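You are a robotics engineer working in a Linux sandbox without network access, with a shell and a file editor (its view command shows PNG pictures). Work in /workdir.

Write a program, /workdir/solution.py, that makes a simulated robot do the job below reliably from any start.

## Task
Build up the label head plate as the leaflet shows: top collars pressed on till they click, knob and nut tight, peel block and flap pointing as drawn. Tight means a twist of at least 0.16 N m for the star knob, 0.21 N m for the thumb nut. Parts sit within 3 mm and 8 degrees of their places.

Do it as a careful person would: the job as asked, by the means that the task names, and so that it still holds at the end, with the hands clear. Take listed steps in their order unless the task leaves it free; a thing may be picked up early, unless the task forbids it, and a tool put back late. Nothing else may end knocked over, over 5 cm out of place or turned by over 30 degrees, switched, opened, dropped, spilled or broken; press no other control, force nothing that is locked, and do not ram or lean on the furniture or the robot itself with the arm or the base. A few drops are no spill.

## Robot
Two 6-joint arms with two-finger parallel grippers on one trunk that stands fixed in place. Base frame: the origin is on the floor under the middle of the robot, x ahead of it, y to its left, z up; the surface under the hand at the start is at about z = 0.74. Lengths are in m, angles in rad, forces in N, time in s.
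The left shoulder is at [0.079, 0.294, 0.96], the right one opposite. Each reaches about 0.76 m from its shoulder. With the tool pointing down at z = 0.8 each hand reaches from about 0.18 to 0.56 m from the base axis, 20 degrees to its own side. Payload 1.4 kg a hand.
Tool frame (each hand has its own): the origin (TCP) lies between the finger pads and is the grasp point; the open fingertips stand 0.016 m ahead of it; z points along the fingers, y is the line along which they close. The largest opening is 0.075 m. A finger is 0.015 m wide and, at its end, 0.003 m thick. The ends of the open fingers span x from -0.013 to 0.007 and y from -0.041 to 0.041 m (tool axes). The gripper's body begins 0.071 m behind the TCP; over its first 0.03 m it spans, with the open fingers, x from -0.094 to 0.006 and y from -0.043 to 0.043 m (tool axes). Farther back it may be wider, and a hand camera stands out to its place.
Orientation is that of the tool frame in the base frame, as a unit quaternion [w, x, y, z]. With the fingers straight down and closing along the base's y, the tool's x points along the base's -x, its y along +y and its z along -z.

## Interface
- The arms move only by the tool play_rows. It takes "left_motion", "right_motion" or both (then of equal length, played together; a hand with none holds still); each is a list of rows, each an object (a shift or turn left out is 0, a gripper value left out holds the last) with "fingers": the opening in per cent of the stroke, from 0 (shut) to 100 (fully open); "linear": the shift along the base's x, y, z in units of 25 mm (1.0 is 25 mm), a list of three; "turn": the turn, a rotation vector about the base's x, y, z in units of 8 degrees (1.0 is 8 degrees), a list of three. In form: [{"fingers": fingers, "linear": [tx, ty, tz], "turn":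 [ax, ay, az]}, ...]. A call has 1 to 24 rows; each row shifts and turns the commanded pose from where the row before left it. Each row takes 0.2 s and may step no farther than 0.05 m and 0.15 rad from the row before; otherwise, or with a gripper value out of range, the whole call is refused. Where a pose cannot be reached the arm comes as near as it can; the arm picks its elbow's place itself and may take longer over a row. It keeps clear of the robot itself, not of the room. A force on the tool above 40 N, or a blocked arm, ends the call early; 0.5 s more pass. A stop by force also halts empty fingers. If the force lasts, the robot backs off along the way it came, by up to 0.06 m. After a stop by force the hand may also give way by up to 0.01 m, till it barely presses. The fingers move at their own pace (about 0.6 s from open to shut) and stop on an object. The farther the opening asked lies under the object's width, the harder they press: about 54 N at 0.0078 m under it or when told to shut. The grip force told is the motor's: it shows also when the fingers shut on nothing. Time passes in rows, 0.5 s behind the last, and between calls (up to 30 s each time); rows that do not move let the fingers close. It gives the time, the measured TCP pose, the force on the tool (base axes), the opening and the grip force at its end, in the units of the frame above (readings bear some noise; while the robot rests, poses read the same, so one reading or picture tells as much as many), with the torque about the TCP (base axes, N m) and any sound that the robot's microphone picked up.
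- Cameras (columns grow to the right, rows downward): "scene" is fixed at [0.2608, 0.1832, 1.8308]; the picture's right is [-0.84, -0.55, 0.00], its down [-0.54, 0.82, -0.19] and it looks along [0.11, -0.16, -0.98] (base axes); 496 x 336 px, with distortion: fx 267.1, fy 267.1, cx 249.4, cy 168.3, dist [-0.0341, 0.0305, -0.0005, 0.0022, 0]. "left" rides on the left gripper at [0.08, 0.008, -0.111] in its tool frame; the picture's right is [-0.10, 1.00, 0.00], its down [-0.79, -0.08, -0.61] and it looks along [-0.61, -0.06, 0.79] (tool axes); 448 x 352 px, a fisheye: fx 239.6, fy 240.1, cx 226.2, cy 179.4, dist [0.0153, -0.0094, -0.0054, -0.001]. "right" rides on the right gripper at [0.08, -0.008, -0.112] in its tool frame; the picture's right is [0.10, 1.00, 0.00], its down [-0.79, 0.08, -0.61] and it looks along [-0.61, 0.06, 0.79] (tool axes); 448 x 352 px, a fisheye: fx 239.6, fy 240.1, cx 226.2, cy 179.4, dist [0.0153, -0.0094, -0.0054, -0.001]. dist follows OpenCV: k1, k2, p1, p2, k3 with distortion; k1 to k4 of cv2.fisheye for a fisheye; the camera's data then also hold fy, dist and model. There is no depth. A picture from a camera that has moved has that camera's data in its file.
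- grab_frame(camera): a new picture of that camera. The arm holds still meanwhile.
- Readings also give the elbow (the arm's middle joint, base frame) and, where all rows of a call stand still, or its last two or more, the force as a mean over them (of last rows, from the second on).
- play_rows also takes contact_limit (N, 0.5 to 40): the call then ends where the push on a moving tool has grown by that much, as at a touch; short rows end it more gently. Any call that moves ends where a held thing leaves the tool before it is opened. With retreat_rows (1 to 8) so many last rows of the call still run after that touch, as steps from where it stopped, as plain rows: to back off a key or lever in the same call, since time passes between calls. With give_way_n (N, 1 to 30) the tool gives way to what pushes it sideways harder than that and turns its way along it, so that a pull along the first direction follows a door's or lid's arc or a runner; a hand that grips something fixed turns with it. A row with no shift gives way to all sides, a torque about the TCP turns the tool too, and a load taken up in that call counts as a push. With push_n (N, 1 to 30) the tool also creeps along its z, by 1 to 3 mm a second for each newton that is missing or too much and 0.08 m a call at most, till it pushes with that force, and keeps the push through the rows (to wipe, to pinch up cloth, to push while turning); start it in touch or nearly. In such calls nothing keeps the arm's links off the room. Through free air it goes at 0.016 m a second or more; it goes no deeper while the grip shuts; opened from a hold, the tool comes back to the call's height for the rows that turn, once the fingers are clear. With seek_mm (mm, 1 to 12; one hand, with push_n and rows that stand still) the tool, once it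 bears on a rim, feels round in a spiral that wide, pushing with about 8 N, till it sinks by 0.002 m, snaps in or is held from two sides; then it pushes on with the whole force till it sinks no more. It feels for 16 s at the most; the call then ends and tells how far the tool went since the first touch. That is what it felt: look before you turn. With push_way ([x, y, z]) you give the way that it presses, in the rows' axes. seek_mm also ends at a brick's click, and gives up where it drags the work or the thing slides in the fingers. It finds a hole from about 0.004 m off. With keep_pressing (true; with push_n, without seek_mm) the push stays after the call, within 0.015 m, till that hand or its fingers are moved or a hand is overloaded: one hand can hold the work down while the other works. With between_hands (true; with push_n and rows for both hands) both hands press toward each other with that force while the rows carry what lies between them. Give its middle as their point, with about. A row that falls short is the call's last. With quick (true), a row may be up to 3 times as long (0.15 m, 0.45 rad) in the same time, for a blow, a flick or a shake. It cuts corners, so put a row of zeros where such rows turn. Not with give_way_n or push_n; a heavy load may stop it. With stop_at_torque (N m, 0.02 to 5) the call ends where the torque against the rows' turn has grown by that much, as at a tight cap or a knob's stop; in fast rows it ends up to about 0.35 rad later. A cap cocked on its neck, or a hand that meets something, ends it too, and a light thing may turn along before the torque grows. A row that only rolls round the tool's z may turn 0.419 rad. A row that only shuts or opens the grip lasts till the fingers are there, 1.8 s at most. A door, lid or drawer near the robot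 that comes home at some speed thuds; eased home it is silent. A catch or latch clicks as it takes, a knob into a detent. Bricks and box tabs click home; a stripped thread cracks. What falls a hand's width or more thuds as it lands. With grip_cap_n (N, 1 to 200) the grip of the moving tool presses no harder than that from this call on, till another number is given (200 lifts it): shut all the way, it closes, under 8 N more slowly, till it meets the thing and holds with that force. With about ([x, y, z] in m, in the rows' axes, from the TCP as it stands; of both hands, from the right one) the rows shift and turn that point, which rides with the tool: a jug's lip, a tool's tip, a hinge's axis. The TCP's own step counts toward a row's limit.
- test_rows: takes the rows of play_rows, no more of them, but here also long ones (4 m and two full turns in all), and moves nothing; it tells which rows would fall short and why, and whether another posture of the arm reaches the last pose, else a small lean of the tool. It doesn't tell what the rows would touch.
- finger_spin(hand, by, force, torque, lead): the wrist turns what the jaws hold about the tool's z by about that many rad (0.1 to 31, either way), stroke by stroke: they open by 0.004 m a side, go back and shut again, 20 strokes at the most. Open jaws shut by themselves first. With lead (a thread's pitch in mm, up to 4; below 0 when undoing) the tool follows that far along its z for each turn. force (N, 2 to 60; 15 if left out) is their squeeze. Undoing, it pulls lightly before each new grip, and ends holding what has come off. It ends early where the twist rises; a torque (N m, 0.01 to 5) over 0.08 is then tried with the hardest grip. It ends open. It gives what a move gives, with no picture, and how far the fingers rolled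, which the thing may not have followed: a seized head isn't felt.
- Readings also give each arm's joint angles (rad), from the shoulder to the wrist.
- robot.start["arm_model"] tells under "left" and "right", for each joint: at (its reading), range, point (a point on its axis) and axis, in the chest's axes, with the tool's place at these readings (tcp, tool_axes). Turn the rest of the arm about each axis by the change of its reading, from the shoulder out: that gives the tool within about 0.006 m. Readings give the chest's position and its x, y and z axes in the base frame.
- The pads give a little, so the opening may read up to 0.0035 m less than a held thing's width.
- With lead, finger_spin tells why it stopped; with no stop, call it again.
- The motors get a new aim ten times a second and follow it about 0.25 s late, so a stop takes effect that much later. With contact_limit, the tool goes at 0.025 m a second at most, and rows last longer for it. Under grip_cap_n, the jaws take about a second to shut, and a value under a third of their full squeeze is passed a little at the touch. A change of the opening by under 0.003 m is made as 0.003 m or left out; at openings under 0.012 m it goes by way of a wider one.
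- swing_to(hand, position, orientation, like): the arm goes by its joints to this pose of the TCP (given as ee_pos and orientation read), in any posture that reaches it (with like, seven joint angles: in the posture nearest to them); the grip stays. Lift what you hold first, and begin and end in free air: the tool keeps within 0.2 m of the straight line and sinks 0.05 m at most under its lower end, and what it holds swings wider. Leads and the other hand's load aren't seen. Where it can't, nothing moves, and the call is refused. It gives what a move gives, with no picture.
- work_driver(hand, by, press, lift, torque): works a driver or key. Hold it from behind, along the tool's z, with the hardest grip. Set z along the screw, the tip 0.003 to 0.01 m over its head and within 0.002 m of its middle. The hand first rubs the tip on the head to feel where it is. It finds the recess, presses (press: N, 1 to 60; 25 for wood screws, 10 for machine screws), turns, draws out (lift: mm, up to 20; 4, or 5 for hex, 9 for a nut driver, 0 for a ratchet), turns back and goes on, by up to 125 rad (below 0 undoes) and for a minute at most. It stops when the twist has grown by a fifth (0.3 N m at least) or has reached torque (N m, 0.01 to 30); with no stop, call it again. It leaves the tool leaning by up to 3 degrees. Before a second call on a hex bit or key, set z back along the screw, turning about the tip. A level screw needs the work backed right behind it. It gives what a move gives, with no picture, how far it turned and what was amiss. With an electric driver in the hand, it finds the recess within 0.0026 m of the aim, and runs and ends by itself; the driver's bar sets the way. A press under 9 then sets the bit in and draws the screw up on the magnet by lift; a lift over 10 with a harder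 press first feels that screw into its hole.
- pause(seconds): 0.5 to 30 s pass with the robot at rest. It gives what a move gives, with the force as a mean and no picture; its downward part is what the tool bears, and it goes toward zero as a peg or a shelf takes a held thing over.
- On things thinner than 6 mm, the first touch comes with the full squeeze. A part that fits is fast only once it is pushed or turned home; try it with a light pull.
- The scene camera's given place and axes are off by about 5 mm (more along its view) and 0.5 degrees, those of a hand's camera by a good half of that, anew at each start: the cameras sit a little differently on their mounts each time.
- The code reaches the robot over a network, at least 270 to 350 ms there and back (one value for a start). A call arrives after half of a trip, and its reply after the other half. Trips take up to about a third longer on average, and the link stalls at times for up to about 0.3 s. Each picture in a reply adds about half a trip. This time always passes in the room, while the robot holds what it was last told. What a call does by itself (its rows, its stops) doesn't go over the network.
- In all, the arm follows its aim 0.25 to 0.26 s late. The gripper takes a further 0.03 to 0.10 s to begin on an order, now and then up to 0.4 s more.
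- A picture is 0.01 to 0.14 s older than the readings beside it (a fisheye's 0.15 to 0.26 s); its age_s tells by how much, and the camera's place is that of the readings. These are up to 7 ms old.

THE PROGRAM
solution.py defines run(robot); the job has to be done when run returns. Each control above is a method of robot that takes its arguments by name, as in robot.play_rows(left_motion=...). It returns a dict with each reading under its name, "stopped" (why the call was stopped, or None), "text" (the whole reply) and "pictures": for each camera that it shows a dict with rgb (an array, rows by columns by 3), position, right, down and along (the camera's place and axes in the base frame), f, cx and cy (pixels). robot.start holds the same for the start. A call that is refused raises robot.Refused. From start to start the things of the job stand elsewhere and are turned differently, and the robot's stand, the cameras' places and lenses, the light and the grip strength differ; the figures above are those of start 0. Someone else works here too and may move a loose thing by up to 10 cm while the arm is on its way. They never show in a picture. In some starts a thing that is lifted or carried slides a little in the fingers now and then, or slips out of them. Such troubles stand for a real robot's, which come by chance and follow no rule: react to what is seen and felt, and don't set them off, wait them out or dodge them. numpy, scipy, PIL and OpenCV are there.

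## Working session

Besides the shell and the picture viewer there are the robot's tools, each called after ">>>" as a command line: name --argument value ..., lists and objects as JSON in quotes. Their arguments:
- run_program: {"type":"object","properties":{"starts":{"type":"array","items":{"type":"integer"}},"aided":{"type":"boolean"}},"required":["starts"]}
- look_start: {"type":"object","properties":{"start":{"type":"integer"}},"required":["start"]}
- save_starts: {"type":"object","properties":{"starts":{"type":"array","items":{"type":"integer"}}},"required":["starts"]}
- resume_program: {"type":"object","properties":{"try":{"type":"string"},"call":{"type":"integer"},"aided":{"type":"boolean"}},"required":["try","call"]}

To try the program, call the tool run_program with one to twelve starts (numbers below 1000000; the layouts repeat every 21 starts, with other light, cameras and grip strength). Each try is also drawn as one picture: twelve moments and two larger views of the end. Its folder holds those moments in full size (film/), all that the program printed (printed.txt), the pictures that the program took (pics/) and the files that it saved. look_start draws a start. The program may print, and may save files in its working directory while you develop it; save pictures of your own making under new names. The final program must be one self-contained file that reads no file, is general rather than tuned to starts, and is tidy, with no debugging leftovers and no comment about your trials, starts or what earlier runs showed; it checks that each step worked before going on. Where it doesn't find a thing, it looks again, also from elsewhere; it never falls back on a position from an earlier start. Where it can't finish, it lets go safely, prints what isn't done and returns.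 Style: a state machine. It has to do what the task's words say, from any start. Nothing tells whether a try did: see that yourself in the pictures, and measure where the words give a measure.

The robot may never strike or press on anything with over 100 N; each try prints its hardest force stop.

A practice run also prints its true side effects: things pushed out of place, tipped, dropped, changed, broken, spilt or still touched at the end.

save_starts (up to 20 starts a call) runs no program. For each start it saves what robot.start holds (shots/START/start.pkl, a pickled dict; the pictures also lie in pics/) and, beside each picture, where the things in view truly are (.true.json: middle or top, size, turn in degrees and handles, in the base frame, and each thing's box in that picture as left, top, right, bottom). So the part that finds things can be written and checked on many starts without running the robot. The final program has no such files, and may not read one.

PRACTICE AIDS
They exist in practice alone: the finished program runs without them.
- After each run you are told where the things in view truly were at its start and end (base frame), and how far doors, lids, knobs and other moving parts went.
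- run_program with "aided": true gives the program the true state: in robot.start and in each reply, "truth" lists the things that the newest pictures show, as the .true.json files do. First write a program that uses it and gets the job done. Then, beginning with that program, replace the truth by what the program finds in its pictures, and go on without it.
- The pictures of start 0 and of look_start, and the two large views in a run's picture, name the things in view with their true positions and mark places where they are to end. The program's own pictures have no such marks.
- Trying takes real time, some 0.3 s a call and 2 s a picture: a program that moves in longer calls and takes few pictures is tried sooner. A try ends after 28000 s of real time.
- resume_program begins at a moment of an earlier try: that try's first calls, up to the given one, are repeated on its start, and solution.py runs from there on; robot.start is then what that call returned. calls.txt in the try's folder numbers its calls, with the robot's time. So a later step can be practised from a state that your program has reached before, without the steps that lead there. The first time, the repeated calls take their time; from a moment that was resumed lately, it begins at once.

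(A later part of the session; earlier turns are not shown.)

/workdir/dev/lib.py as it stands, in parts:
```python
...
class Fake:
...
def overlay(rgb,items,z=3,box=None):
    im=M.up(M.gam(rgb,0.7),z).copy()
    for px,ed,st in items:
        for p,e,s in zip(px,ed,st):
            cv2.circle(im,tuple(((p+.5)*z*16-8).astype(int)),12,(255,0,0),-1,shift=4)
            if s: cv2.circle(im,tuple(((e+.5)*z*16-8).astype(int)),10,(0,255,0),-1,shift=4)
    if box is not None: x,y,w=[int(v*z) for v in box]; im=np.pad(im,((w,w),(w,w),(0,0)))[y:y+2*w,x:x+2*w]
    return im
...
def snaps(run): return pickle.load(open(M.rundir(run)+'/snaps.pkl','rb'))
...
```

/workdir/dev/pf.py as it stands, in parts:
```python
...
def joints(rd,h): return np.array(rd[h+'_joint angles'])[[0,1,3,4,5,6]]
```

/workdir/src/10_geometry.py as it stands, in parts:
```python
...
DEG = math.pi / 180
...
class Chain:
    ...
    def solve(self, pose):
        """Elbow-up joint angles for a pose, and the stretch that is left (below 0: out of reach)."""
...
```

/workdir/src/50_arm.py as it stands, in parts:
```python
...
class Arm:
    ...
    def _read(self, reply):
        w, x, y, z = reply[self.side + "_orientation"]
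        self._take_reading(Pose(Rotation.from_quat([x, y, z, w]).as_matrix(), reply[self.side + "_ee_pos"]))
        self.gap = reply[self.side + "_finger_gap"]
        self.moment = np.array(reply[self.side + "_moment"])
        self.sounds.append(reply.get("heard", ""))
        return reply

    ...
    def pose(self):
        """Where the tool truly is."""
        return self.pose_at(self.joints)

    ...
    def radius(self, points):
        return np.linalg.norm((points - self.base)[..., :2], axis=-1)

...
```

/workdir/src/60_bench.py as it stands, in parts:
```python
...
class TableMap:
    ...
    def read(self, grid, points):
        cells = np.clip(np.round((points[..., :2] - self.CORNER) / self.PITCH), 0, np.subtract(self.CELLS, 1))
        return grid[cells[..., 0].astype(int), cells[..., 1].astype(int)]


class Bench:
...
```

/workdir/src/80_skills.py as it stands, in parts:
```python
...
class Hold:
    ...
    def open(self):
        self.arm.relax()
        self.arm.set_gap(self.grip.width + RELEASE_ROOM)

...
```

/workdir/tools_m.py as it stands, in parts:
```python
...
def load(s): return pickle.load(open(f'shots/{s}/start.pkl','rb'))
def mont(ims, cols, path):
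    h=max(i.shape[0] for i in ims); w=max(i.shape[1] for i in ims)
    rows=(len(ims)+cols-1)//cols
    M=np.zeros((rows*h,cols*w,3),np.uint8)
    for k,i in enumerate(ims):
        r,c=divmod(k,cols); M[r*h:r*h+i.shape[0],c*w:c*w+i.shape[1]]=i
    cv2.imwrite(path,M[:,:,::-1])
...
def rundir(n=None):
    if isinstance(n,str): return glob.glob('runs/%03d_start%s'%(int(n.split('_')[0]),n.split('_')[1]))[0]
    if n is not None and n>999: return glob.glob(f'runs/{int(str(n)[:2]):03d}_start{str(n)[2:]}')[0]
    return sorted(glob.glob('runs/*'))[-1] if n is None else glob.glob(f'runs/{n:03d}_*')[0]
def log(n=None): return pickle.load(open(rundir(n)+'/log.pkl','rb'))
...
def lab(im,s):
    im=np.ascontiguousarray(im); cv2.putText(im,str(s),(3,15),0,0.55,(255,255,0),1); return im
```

View /workdir/tmp/a.png

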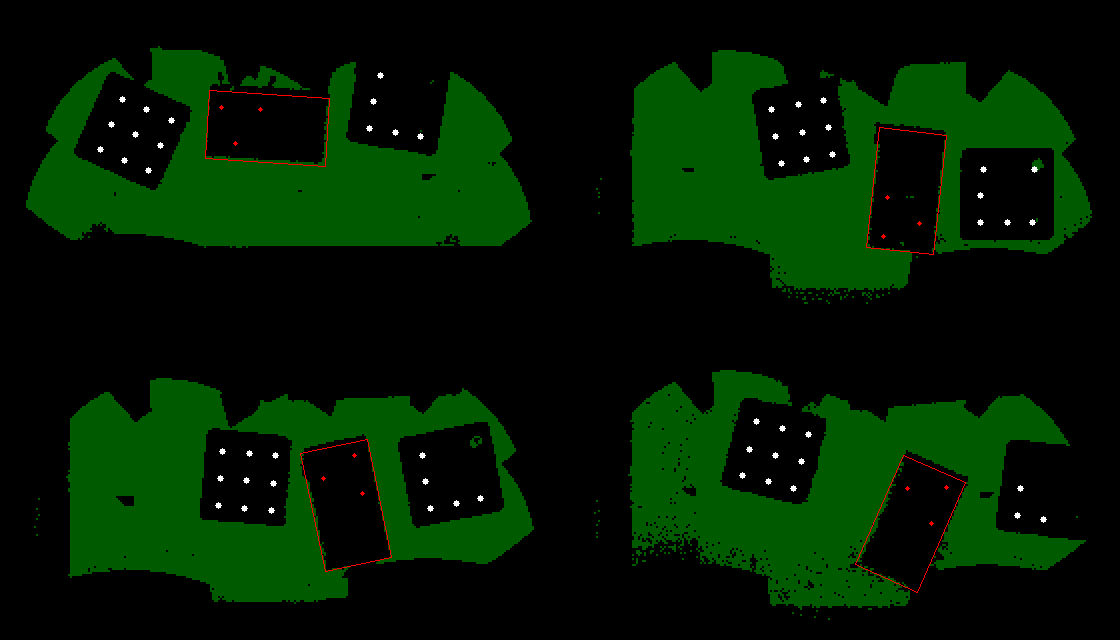

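```bash
cd /workdir; for s in 3 4 7; do echo == $s; sed -n '/PICK/,$p' runs/025_start$s/trace.txt | grep -E 'PICK|hover|wriggle|close|sits|STOPP|SEARCH|LOST|plate F|flat  F' | cut -c1-200 ; done
```

```text
== 3
 181  483 PICK flat collar 1 left tilt0 swing45 [440.3 146.9 744. ]
 187  502 PICK flat collar 2 left tilt8 swing-30 [508.7  55.5 744. ]
 191  512   see l plate F n64 q0.64 s3.9/n92 q0.45 s0.9 err[-16.1  -4.4   0.1] yaw-0.4 lean0/0
 194  517   see l plate F n77 q0.58 s0.7/n63 q0.16 s1.1 err[-15.8  -4.4   0. ] yaw-0.4 lean0/0 | flat  T n104 q0.80 s2.3 c0.1 err[-12.3  -8.    0.1] yaw0.0 lean0/0
 197  521   see l plate F n84 q0.14 s2.3/n85 q0.12 s1.5 err[-15.8  -4.5   0. ] yaw-0.3 lean0/0 | flat  T n104 q0.78 s2.6 c0.2 err[-12.4  -7.3   0.1] yaw0.0 lean0/0
 199  526   close True gap33.9 [ 0.2 -0.  11.3]
 202  528   see l plate F n104 q0.16 s1.0/n100 q0.29 s3.7 err[-15.7  -4.5   0. ] yaw-0.4 lean0/0 | flat  T n80 q0.70 s2.1 c0.4 err[-9.4 -7.5  0.7] yaw-0.0 lean0/0
 210  541   hover  at[-0.1 -0.9 57.4] lean0.2 yaw-0.2 gap33.9 F[-1.3  0.2  0. ] M-0.04
 211  548   wriggle  at[-0.4  0.  45. ] lean0.1 yaw0.3 gap33.9 F[-1.2 -0.4  0.2] M0.01
 215  557   sits True n80 q0.84 s1.4 c0.2 share 0.77 [-0.8 -0.   2.2 -0.   0.   0. ] err[-16.2  -4.9  -0.1] yaw0.0 lean0/0
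 215  557 PICK flat collar 1 left tilt0 swing-0 [492.5 117.1 744. ]
 218  562   see l plate F n134 q0.56 s1.7/n90 q0.19 s1.9 err[-15.4  -4.2  -0. ] yaw-0.3 lean0/0
 221  568   see l plate F n68 q0.65 s0.7/n123 q0.57 s1.1 err[-15.3  -4.2  -0. ] yaw-0.3 lean0/0 | flat  T n104 q0.89 s0.8 c0.2 err[-11.6  -4.5   0.1] yaw-0.0 lean0/0
 223  572   see l plate F n113 q0.60 s1.0/n107 q0.67 s3.0 err[-15.3  -4.2  -0. ] yaw-0.4 lean0/0 | flat  T n104 q0.78 s1.7 c0.3 err[-12.1  -4.5   0.1] yaw-0.0 lean0/0
 225  576   close True gap34.3 [ 1.  -0.  10.3]
 227  579   see l plate F n125 q0.55 s0.8/n125 q0.60 s3.2 err[-15.3  -4.2  -0. ] yaw-0.3 lean0/0 | flat  T n77 q0.68 s0.8 c0.4 err[-12.8  -5.6   1.7] yaw-0.0 lean1/0
 236  592   hover  at[-1.4 -0.7 58. ] lean0.3 yaw0.2 gap34.3 F[ 0.5 -0.3  0.3] M0.03
 237  598   wriggle  at[-1.  -0.3 46.7] lean0.5 yaw-0.2 gap34.3 F[0.4 0.6 1. ] M0.02
 242  608   sits True n80 q0.76 s0.6 c0.3 share 0.77 [ 0.1 -0.1  1.5 -0.  -0.   0. ] err[-15.   -4.6  -0. ] yaw-0.0 lean0/0
 242  608 PICK flat collar 1 left tilt0 swing0 [474.1 184.1 744. ]
 244  614   see l plate F n99 q0.72 s1.3/n126 q0.60 s2.8 err[-15.4  -4.3  -0.1] yaw-0.4 lean0/0
 246  618   see l plate F n74 q0.81 s1.9/n100 q0.66 s2.8 err[-15.4  -4.3  -0.1] yaw-0.4 lean0/0 | flat  T n106 q0.83 s0.5 c0.2 err[-14.2  -4.2   0. ] yaw0.0 lean0/0
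 249  622   see l plate F n68 q0.75 s1.8/n94 q0.69 s2.7 err[-15.4  -4.2  -0.1] yaw-0.4 lean0/0 | flat  T n106 q0.79 s0.9 c0.3 err[-14.2  -4.1   0. ] yaw0.0 lean0/0
 251  627   close True gap34.7 [ 0.4 -0.   9.8]
 253  630   see l plate F n101 q0.71 s1.7/n114 q0.64 s2.8 err[-15.4  -4.2  -0.1] yaw-0.4 lean0/0 | flat  T n74 q0.73 s1.2 c0.4 err[-14.5  -3.5   1.4] yaw-0.0 lean1/1
 262  642   hover  at[-0.1 -0.9 59.9] lean0.2 yaw0.1 gap34.7 F[-2.1  1.4  0.8] M-0.06
 263  648   wriggle  at[-0.1  0.4 46.8] lean0.2 yaw-0.2 gap34.7 F[-1.4  1.7 -0.5] M0.02
 268  658   sits True n79 q0.68 s1.3 c0.1 share 0.76 [ 0.1 -0.4  2.4  0.   0.   0. ] err[-15.7  -3.9  -0.2] yaw-0.0 lean0/0
== 4
 132  304 PICK flat collar 1 right tilt0 swing-0 [374.5  22.6 744. ]
 145  338   close True gap34.3 [ 0.4 -0.  10.8]
 156  354   hover  at[ 0.4 -0.4 60.2] lean0.2 yaw-0.1 gap34.2 F[0.6 0.8 0.6] M-0.01
 157  361   wriggle  at[-1.3 -0.5 48.9] lean0.5 yaw-0.1 gap34.2 F[ 0.6 -0.3  0.7] M-0.03
 159  370   wriggle  at[-0.8 -0.7 -1.2] lean0.6 yaw-0.1 gap34.2 F[3.4 0.8 4.2] M0.03
 165  377   sits True n56 q0.93 s0.4 c0.1 share 0.54 [ 0.1 -0.1  0.6  0.  -0.  -0. ] err[1.1 5.4 0.1] yaw0.0 lean0/0
 165  377 PICK flat collar 1 right tilt0 swing-60 [379.8  88.6 744. ]
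 176  397   close True gap34.7 [ 0.3 -0.  10.8]
 187  413   hover  at[ 0.1  0.1 58.1] lean0.1 yaw-0.1 gap34.7 F[-3.3 -0.9  0. ] M-0.05
 188  420   wriggle  at[-0.   0.3 44.9] lean0.2 yaw-0.1 gap34.7 F[1.  0.2 0.4] M-0.04
 193  429   sits True n55 q0.85 s0.3 c0.1 share 0.53 [-0.   0.1  0.7 -0.   0.  -0. ] err[0.  4.9 0.1] yaw-0.0 lean0/0
 193  429 PICK flat collar 1 right tilt22 swing0 [386.4 155.3 744. ]
 202  444   see r plate N n0 q0.00 s0.0 err[0.8 4.4 0.2] yaw0.1 lean0/0 | flat  F n106 q0.88 s0.9 c1.0/n106 q0.88 s0.6 c1.0 err[0.8 7.3 0.1] yaw0.0 lean0/0
 203  448 PICK flat collar 2 right tilt22 swing-0 [386.8 157.3 744.1]
 214  465   close True gap34.7 [ 3.6 -0.  10.4]
 226  484   hover  at[-0.2 -0.4 58.7] lean0.2 yaw-0.2 gap34.7 F[0.3 0.4 1.6] M-0.04
 227  490   wriggle  at[ 0.5  0.1 44.9] lean0.1 yaw-0.2 gap34.7 F[-0.6  0.1  1. ] M0.01
 232  500   sits True n56 q0.95 s0.5 c0.1 share 0.53 [ 0.1  0.2  0.6  0.  -0.  -0. ] err[1.3 4.9 0.1] yaw0.0 lean0/0
== 7
 156  372 PICK flat collar 1 right tilt22 swing-0 [428.6 113.9 744. ]
 171  409   close True gap34.7 [-1.9 -0.   8.8]
 174  412   see r plate T n40 q0.97 s0.9 err[-12.9  -0.1  -0. ] yaw0.5 lean0/0 | flat  F n76 q0.62 s1.6 c1.2/n76 q0.63 s0.7 c1.2 err[-14.6   2.3   0.2] yaw-0.0 lean1/1
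 180  425   hover  at[-0.8 -0.3 59.1] lean0.1 yaw-0.3 gap34.7 F[-0.3  0.5  0.3] M0.00
 181  431   wriggle  at[-0.8 -0.6 45.9] lean0.2 yaw-0.1 gap34.7 F[-1.8  0.3  0.7] M-0.01
 186  440   sits True n80 q0.90 s1.3 c0.0 share 0.77 [ 0.1  0.7  1.7  0.  -0.  -0. ] err[-12.7   0.2  -0.2] yaw0.0 lean0/0
 186  440 PICK flat collar 1 left tilt16 swing-0 [460.7 242.8 744. ]
 197  466   see l plate F n127 q0.50 s1.6/n106 q0.26 s3.7 err[-14.4   5.8  -0.2] yaw-0.5 lean0/0 | flat  T n104 q0.74 s0.2 c0.8 err[-14.1   1.8   0. ] yaw0.0 lean0/0
 199  471   close True gap34.5 [ 1.7  0.  11.5]
 201  474   see l plate F n150 q0.46 s2.1/n125 q0.44 s3.2 err[-14.5   5.8  -0.2] yaw-0.5 lean0/0 | flat  T n79 q0.68 s0.4 c0.5 err[-14.5   2.8   0.8] yaw0.0 lean1/1
 208  487   hover  at[ 5.5 -3.  55.3] lean1.2 yaw-0.1 gap34.5 F[-13.6  11.3  -3.3] M-0.03
 209  493   wriggle  at[-7.6  2.9 55.2] lean2.0 yaw0.0 gap34.5 F[ 6.2 -4.4  0.4] M-0.01
 212  496   see l plate F n79 q0.53 s3.2/n132 q0.17 s2.6 err[-9.3 -3.  -0.1] yaw0.5 lean0/0 | flat  T n78 q0.64 s1.1 c0.5 err[-12.5   1.7 -11.8] yaw0.0 lean1/6
 214  499   hover  at[-6.4  4.5 70.9] lean2.6 yaw-0.1 gap34.5 F[-0.5  0.2 -0.2] M0.01
 216  507   wriggle  at[-3.   1.7 54.2] lean1.2 yaw-0.0 gap34.5 F[-9.2  7.4  2.2] M0.00
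 217  508   STOPPED stopped in row 3 (left hand): the force on the tool passed its limit at 40 N (the readings are from after the stop); the commanded pose is now the mea
 221  512   hover  at[ 0.7  1.  54.2] lean0.2 yaw-0.0 gap34.5 F[ 1.1 -0.6 -0.6] M-0.02
 223  520   wriggle  at[ 1.2 -0.  53. ] lean0.1 yaw0.2 gap34.5 F[-1.6  1.1  4.2] M0.01
 226  523   see l plate F n114 q0.36 s0.9/n89 q0.43 s5.1 err[-7.7 -3.4 -0.1] yaw0.6 lean0/0 | flat  T n78 q0.58 s0.5 c0.5 err[-11.4   2.6  -7.9] yaw0.0 lean2/3
 230  527   hover  at[ 3.7  0.6 56.1] lean0.3 yaw-0.0 gap34.5 F[-0.7  0.1 -0.5] M0.05
 232  536   STOPPED stopped in row 3 (left hand): the force on the tool passed its limit at 40 N (the readings are from after the stop); the commanded pose is now the mea
 232  536   wriggle  at[ 0.5  0.3 54.6] lean0.5 yaw0.1 gap34.5 F[ 0.1 -0.5  1.6] M0.00
 237  542   hover  at[ 3.  -0.1 53.7] lean0.1 yaw-0.0 gap34.5 F[0.2 0.  0. ] M-0.02
 239  550   wriggle  at[ 0.2  0.2 26.7] lean0.3 yaw-0.2 gap34.5 F[-19.4  16.8  -2.1] M-0.01
 240  552   STOPPED stopped in row 3 (left hand): the force on the tool passed its limit at 40 N (the readings are from after the stop); the commanded pose is now the mea
 241  556   wriggle  at[ 5.1 -1.4 -1.8] lean1.3 yaw-0.1 gap34.5 F[ 4.5 -2.9  5.9] M-0.03
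 247  563   sits True n83 q0.93 s1.0 c0.2 share 0.78 [ 0.5  0.1  2.4 -0.   0.   0. ] err[-6.8 -2.3 -0. ] yaw0.0 lean0/0
 247  563 PICK flat collar 1 left tilt16 swing0 [448.7 179.2 744. ]
 253  577   see l plate F n77 q0.60 s2.2/n77 q0.77 s2.3 err[-7.5  1.5 -0.1] yaw0.5 lean0/0 | flat  T n106 q0.80 s1.3 c0.6 err[-9.7  2.7  0.1] yaw-0.0 lean0/0
 255  582   close True gap34.7 [ 3.1  0.  12.4]
 267  598   hover  at[-1.   1.5 59.6] lean0.3 yaw-0.3 gap34.7 F[ 2.  -2.1  0.4] M-0.01
 268  605   wriggle  at[ 0.5 -0.4 48. ] lean0.5 yaw-0.2 gap34.7 F[-1.8  3.8  0.5] M0.00
 272  614   sits True n82 q0.90 s1.2 c0.1 share 0.77 [ 0.6  0.1  1.9 -0.   0.  -0. ] err[-12.1   1.1  -0.1] yaw0.0 lean0/0
```

```bash
cd /workdir; cat > dev/ov.py <<'EOF'
# ov.py RUN CALL... : pictures with the last fits drawn in
exec(open('dev/lib.py').read())
run=sys.argv[1]; L=M.log(run); F=pickle.load(open(M.rundir(run)+'/fits.pkl','rb')); base=min(k[0] for k in snaps(run)); ims=[]
for c in sys.argv[2:]:
    c,*box=map(int,c.split(',')); i=c-base
    while L[i][0]!='grab_frame': i-=1
    rgb=list(L[i][2]['pictures'].values())[0]['rgb']
    z=1.4 if not box else 300/box[2]
    ims.append(M.lab(overlay(rgb,[f[2:5] for f in F if f[0]==c],z,box or None),c))
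M.mont(ims,2 if len(ims)<5 else 3,'tmp/a.png')
EOF
sed -n '/^ 124/,/^ 214/p' runs/025_start7/trace.txt | grep 'see l' | cut -c1-130; python dev/ov.py 25_7 194 197 201 212
```

```text
 145  348   see l plate T n151 q0.99 s0.8 err[-13.    0.1   0.1] yaw0.5 lean0/0
 147  354   see l plate T n141 q0.96 s0.7 err[-13.1   0.1   0.1] yaw0.5 lean0/0
 151  362   see l plate T n169 q0.96 s2.2 err[-12.9   0.2   0.1] yaw0.5 lean0/0
 154  368   see l plate T n132 q0.99 s0.9 err[-13.    0.1   0.1] yaw0.5 lean0/0
 156  372   see l plate T n137 q0.96 s1.7 err[-12.9   0.1   0.1] yaw0.5 lean0/0
 192  458   see l plate T n67 q0.78 s1.0/n68 q0.82 s1.2 err[-14.9   5.5  -0.2] yaw-0.4 lean0/0
 195  463   see l plate T n55 q0.82 s1.2 err[-14.4   5.7  -0.2] yaw-0.5 lean0/0 | flat  T n104 q0.80 s0.3 c0.5 err[-14.1   1.8   0
 197  466   see l plate F n127 q0.50 s1.6/n106 q0.26 s3.7 err[-14.4   5.8  -0.2] yaw-0.5 lean0/0 | flat  T n104 q0.74 s0.2 c0.8 er
 201  474   see l plate F n150 q0.46 s2.1/n125 q0.44 s3.2 err[-14.5   5.8  -0.2] yaw-0.5 lean0/0 | flat  T n79 q0.68 s0.4 c0.5 err
 204  480   see l plate T n75 q0.99 s6.3/n76 q1.00 s2.4 err[-9.4 -2.1 -0.2] yaw0.6 lean0/0 | flat  T n80 q0.75 s0.7 c0.5 err[-10.4
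 206  484   see l plate T n73 q0.92 s3.9 err[-9.2 -2.9 -0.1] yaw0.5 lean0/0 | flat  T n80 q0.72 s0.4 c0.6 err[-5.  -4.3  2. ] yaw0
 208  487   see l plate T n73 q0.85 s1.1 err[-9.1 -2.9 -0.1] yaw0.5 lean0/0 | flat  T n80 q0.70 s0.7 c0.6 err[-5.  -4.   2.2] yaw0
 212  496   see l plate F n79 q0.53 s3.2/n132 q0.17 s2.6 err[-9.3 -3.  -0.1] yaw0.5 lean0/0 | flat  T n78 q0.64 s1.1 c0.5 err[-12.
 214  499   see l plate T n76 q0.96 s3.8 err[-7.5 -3.7 -0.1] yaw0.6 lean0/0 | flat  T n78 q0.58 s0.7 c0.5 err[-7.2 -3.1  0.8] yaw0
```

View /workdir/tmp/a.png

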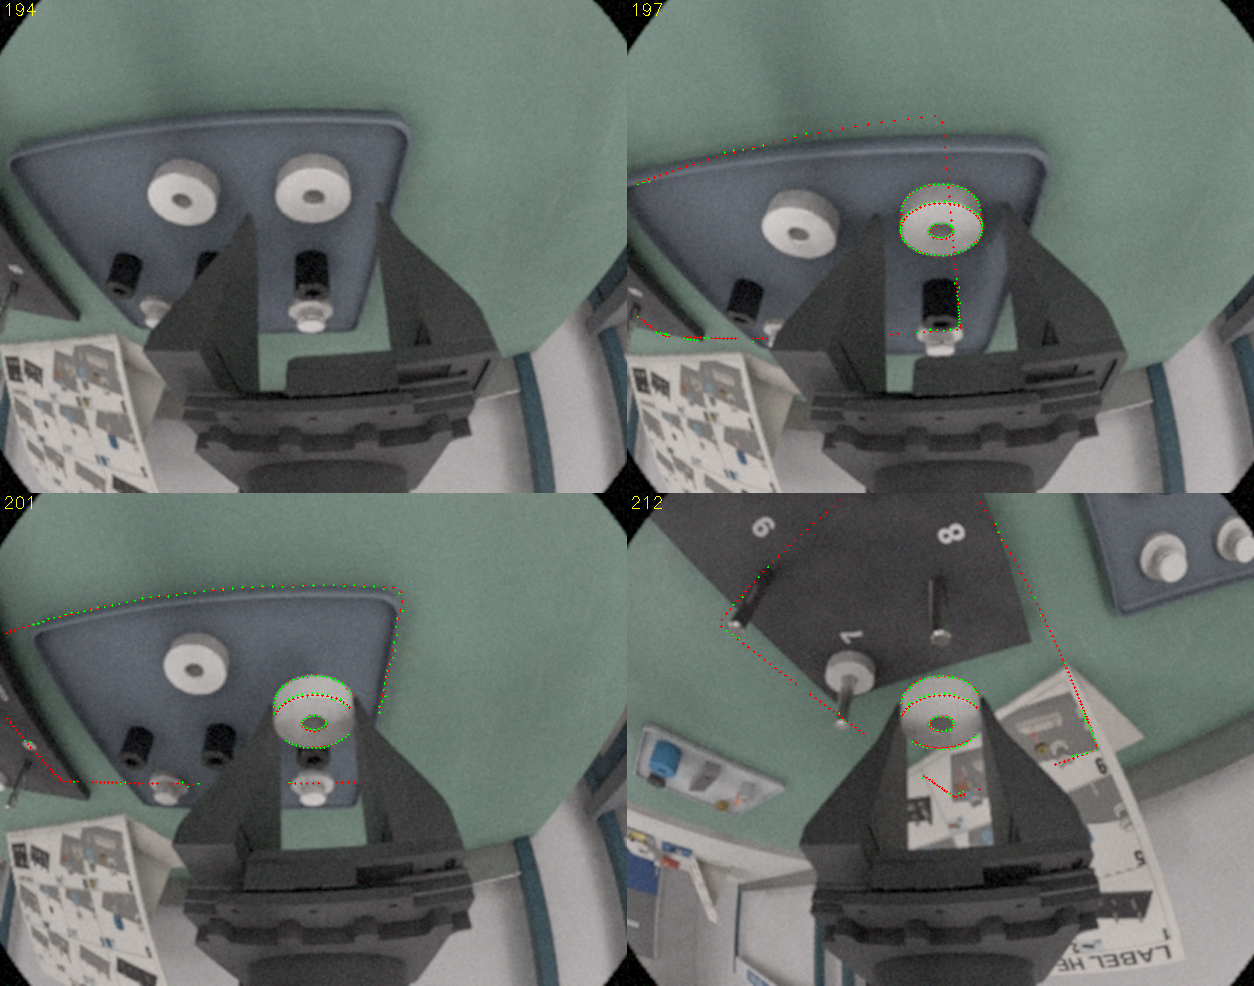

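```bash
cd /workdir; cat > tmp/a.py <<'EOF'
exec(open('dev/lib.py').read())
R=[]
for d in glob.glob('runs/025_*'):
    L=pickle.load(open(d+'/log.pkl','rb')); b=Bench(Fake(L[0][2]))
    for i,(n,k,r) in enumerate(L):
        if n!='play_rows': continue
        a=b.arms['left_motion' in k]; a._read(r); R.append((a.chain.solve(a.reading)[1]*1e3,np.linalg.norm(r[a.side+'_ft_force'][:2]),a.joints[2]/DEG))
        if d.endswith('t7') and 202<=i<=217: print(i,np.array(R[-1]),a.radius(a.pose.p))
R=np.array(R)
for lo,hi in zip([-10,5,10,15,20,30,45,70],[5,10,15,20,30,45,70,300]):
    m=(R[:,0]>lo)&(R[:,0]<=hi); print(lo,hi,m.sum(),np.percentile(R[m,1],[50,90,100]) if m.any() else '')
print(np.abs(b.arms[0].chain.links),b.arms[0].chain.limits/DEG)
EOF
python tmp/a.py
```

```text
202 [ 4.28 13.4  28.55] 0.5496421090233734
205 [ 1.14 17.82 21.4 ] 0.5558086756703269
207 [ 1.14 17.68 21.42] 0.557498200395928
209 [ 1.9   7.6  23.63] 0.5703184312857836
210 [ 0.18  0.4  16.79] 0.5632126824631506
213 [ 0.11  0.54 16.19] 0.571675293289532
215 [ 1.56 11.82 22.69] 0.5675239698614368
216 [ 1.47 11.81 22.45] 0.567523970900026
217 [ 1.62 10.1  22.86] 0.5639258583034833
-10 5 24 [ 6.54 20.43 26.65]
5 10 8 [ 4.62  8.47 11.84]
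10 15 12 [ 3.46 15.72 17.02]
15 20 27 [ 2.7   6.84 11.17]
20 30 61 [ 2.16  5.77 13.09]
30 45 66 [ 2.74 11.85 13.87]
45 70 116 [ 1.8   4.22 11.11]
70 300 225 [ 1.51  6.01 17.85]
[0.26 0.25 0.07] [[-148.  173.]
 [ -88.  118.]
 [   2.  175.]
 [ -88.   88.]
 [   2.  178.]
 [-118.  118.]]
```

```bash
cd /workdir; cat > tmp/a.py <<'EOF'
exec(open('dev/lib.py').read())
for run,c0,c1 in (('25_0',64,71),('25_4',76,83),('25_4',88,95),('25_7',82,89),('25_3',68,75)):
    L=M.log(run); print(run)
    for i in range(c0,c1+1):
        n,k,r=L[i]
        if n!='play_rows': continue
        s='left' if 'left_motion' in k else 'right'; rows=k[s+'_motion']
        w,x,y,z=r[s+'_orientation']; R=Rotation.from_quat([x,y,z,w]).as_matrix()
        print(i,len(rows),'cmd',np.sum([x['linear'] for x in rows],0)*25,np.sum([x['turn'] for x in rows],0)*8,'pos',np.array(r[s+'_ee_pos'])*1e3,'z',R[:,2],'F',np.array(r[s+'_ft_force']),'gap',r[s+'_finger_gap'])
EOF
python tmp/a.py
```

```text
25_0
65 10 cmd [ -0.28   1.52 -56.3 ] [ 0.13 -0.2   0.21] pos [480.4  29.5 775.7] z [ 0.24  0.19 -0.95] F [1.2 1.1 0.1] gap 0.0551
66 2 cmd [ 0.    0.01 -0.  ] [ 0. -0.  0.] pos [479.   27.5 771.3] z [ 0.24  0.19 -0.95] F [2.  0.  0.6] gap 0.0078
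67 24 cmd [-206.75  -68.81    8.91] [-18.03  26.13  10.3 ] pos [355.2   1.7 774.8] z [ 0.09  0.07 -0.99] F [16.7  6.3 -4.9] gap 0.0078
68 7 cmd [-6.69 -2.03  0.95] [-0.61  0.61  0.57] pos [341.1  -2.1 775.2] z [ 0.06  0.05 -1.  ] F [12.3  2.4 -1.1] gap 0.0078
69 6 cmd [74.48 40.31 -9.83] [ 10.77 -15.8   -0.61] pos [344.3   2.1 774.5] z [ 0.07  0.07 -1.  ] F [-4.3 -4.2  0. ] gap 0.0078
70 2 cmd [ 0.    0.01 -0.  ] [ 0. -0.  0.] pos [341.5  -0.7 773.9] z [ 0.06  0.06 -1.  ] F [ 0.7 -0.9 -0.2] gap 0.0545
71 10 cmd [ 0.39  0.98 53.51] [ 0.7  -0.23 -0.09] pos [337.5  -3.6 819.5] z [ 0.05  0.05 -1.  ] F [ 0.6  0.  -1.9] gap 0.0545
25_4
78 10 cmd [ -0.31   2.05 -58.11] [-0.06  0.22  0.23] pos [ 383.2 -119.7  779.6] z [ 0.05 -0.02 -1.  ] F [-0.3 -1.2  1.2] gap 0.055
79 2 cmd [-0.01  0.02 -0.  ] [ 0.  0. -0.] pos [ 383.5 -120.4  779.6] z [ 0.05 -0.02 -1.  ] F [0.2 0.  1.8] gap 0.0076
80 12 cmd [ 74.66 -10.74   7.46] [ 0.39 -9.94 -3.64] pos [ 390.1 -125.7  778.9] z [-0.02 -0.05 -1.  ] F [-12.7   3.7   2. ] gap 0.0076
81 5 cmd [-67.4    4.81  -7.63] [-1.41 13.25  0.92] pos [ 387.1 -123.   779.2] z [-0.03 -0.04 -1.  ] F [4.  3.  1.6] gap 0.0076
82 2 cmd [-0.01  0.02 -0.  ] [ 0.  0. -0.] pos [ 387.2 -124.4  778.7] z [-0.03 -0.05 -1.  ] F [-2.3 -1.4  0.3] gap 0.0544
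83 10 cmd [-3.05  0.51 55.08] [-0.04  0.59 -0.01] pos [ 384.  -126.1  827.9] z [-0.04 -0.06 -1.  ] F [ 0.3 -0.1 -1.6] gap 0.0544
25_4
90 10 cmd [ -0.52   4.57 -57.96] [ 0.01 -0.1   0.15] pos [ 457.8 -108.4  796.3] z [ 0.04 -0.02 -1.  ] F [-0.8 -0.4  1.2] gap 0.055
91 2 cmd [-0.01  0.02 -0.  ] [ 0.  0. -0.] pos [ 457.2 -109.2  793.3] z [ 0.04 -0.03 -1.  ] F [2.4 0.8 1.2] gap 0.0096
92 12 cmd [ 64.36 -33.07   4.83] [-2.05 -8.55 -3.98] pos [ 470.6 -124.7  792.8] z [-0.   -0.05 -1.  ] F [-9.   3.6  0.7] gap 0.0096
93 4 cmd [-51.17  16.72  -7.3 ] [ 1.28 10.72  0.53] pos [ 468.  -122.3  792.8] z [-0.01 -0.04 -1.  ] F [-0.2  1.  -0.1] gap 0.0096
94 2 cmd [-0.01  0.03 -0.  ] [ 0.  0. -0.] pos [ 468.6 -122.2  792.8] z [-0.01 -0.04 -1.  ] F [ 1.3  0.7 -0.6] gap 0.0548
95 10 cmd [-2.28  1.68 55.1 ] [0.37 0.44 0.21] pos [ 467.2 -122.7  842.9] z [-0.01 -0.04 -1.  ] F [ 3.3  0.9 -0.6] gap 0.0548
25_7
82 15 cmd [ 83.43 -99.15 -73.09] [ -0.    -0.23 -16.23] pos [ 478.  -312.1  856.6] z [ 0.02 -0.01 -1.  ] F [0.6 0.5 0.4] gap 0.055
84 10 cmd [ -0.31  -2.08 -57.31] [ 0.18  0.21 -0.53] pos [ 478.2 -314.3  797.5] z [ 0.01 -0.01 -1.  ] F [0.9 0.8 1.1] gap 0.055
85 2 cmd [-0.   -0.06  0.  ] [ 0.  0. -0.] pos [ 477.1 -314.1  797.4] z [ 0.01 -0.01 -1.  ] F [-1.5  1.   0.9] gap 0.0097
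86 20 cmd [  0.65 127.7    2.89] [ 7.05 -1.99 12.63] pos [ 494.4 -232.4  797.7] z [ 0.08  0.01 -1.  ] F [ 1.8 -9.7 -1.1] gap 0.0097
87 4 cmd [ 15.84 -45.7   -2.85] [-6.4  -3.11 -1.56] pos [ 496.5 -236.3  797.6] z [ 0.08 -0.   -1.  ] F [ 1.5 -0.6  0.9] gap 0.0097
88 2 cmd [ 0.01 -0.06  0.  ] [-0.  0. -0.] pos [ 496.3 -235.9  797.6] z [ 0.08 -0.   -1.  ] F [0.6 0.2 0. ] gap 0.0545
89 10 cmd [ 1.68 -3.59 55.01] [-0.31 -0.36 -0.47] pos [ 493.4 -237.8  844.9] z [ 0.07 -0.   -1.  ] F [ 0.2 -0.5 -1.4] gap 0.0545
25_3
69 10 cmd [ -4.4   -1.65 -56.28] [ 0.4   0.4  -0.16] pos [ 293.3 -216.4  808.4] z [ 0.21 -0.41 -0.89] F [-0.9  3.6  0.4] gap 0.055
70 2 cmd [ 0.08  0.04 -0.  ] [ 0. -0.  0.] pos [ 292.8 -216.3  805.7] z [ 0.2  -0.42 -0.89] F [ 1.  -0.6 -0.2] gap 0.0096
71 24 cmd [ -6.12 217.02 -16.76] [21.88  6.95 11.17] pos [296.7 -60.7 799.1] z [ 0.17 -0.25 -0.95] F [  1.6 -12.8  -0.6] gap 0.0098
72 22 cmd [  1.61 127.31   3.4 ] [ 6.75  4.13 14.01] pos [319.   62.5 796.2] z [ 0.15 -0.13 -0.98] F [  1.4 -11.3  -0.8] gap 0.0096
73 5 cmd [ 30.55 -66.27   1.63] [-14.27  -7.06  -1.95] pos [322.5  59.  796.8] z [ 0.17 -0.15 -0.97] F [ 1.3 -2.   2.2] gap 0.0096
74 2 cmd [ 0.06  0.07 -0.  ] [ 0. -0.  0.] pos [318.1  62.5 794.9] z [ 0.16 -0.14 -0.98] F [ 1.2 -1.1  0.1] gap 0.0554
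75 10 cmd [-1.2   0.81 53.97] [-0.13 -0.32  0.12] pos [315.9  65.4 844.6] z [ 0.15 -0.13 -0.98] F [ 0.6  0.2 -0.5] gap 0.0554
```

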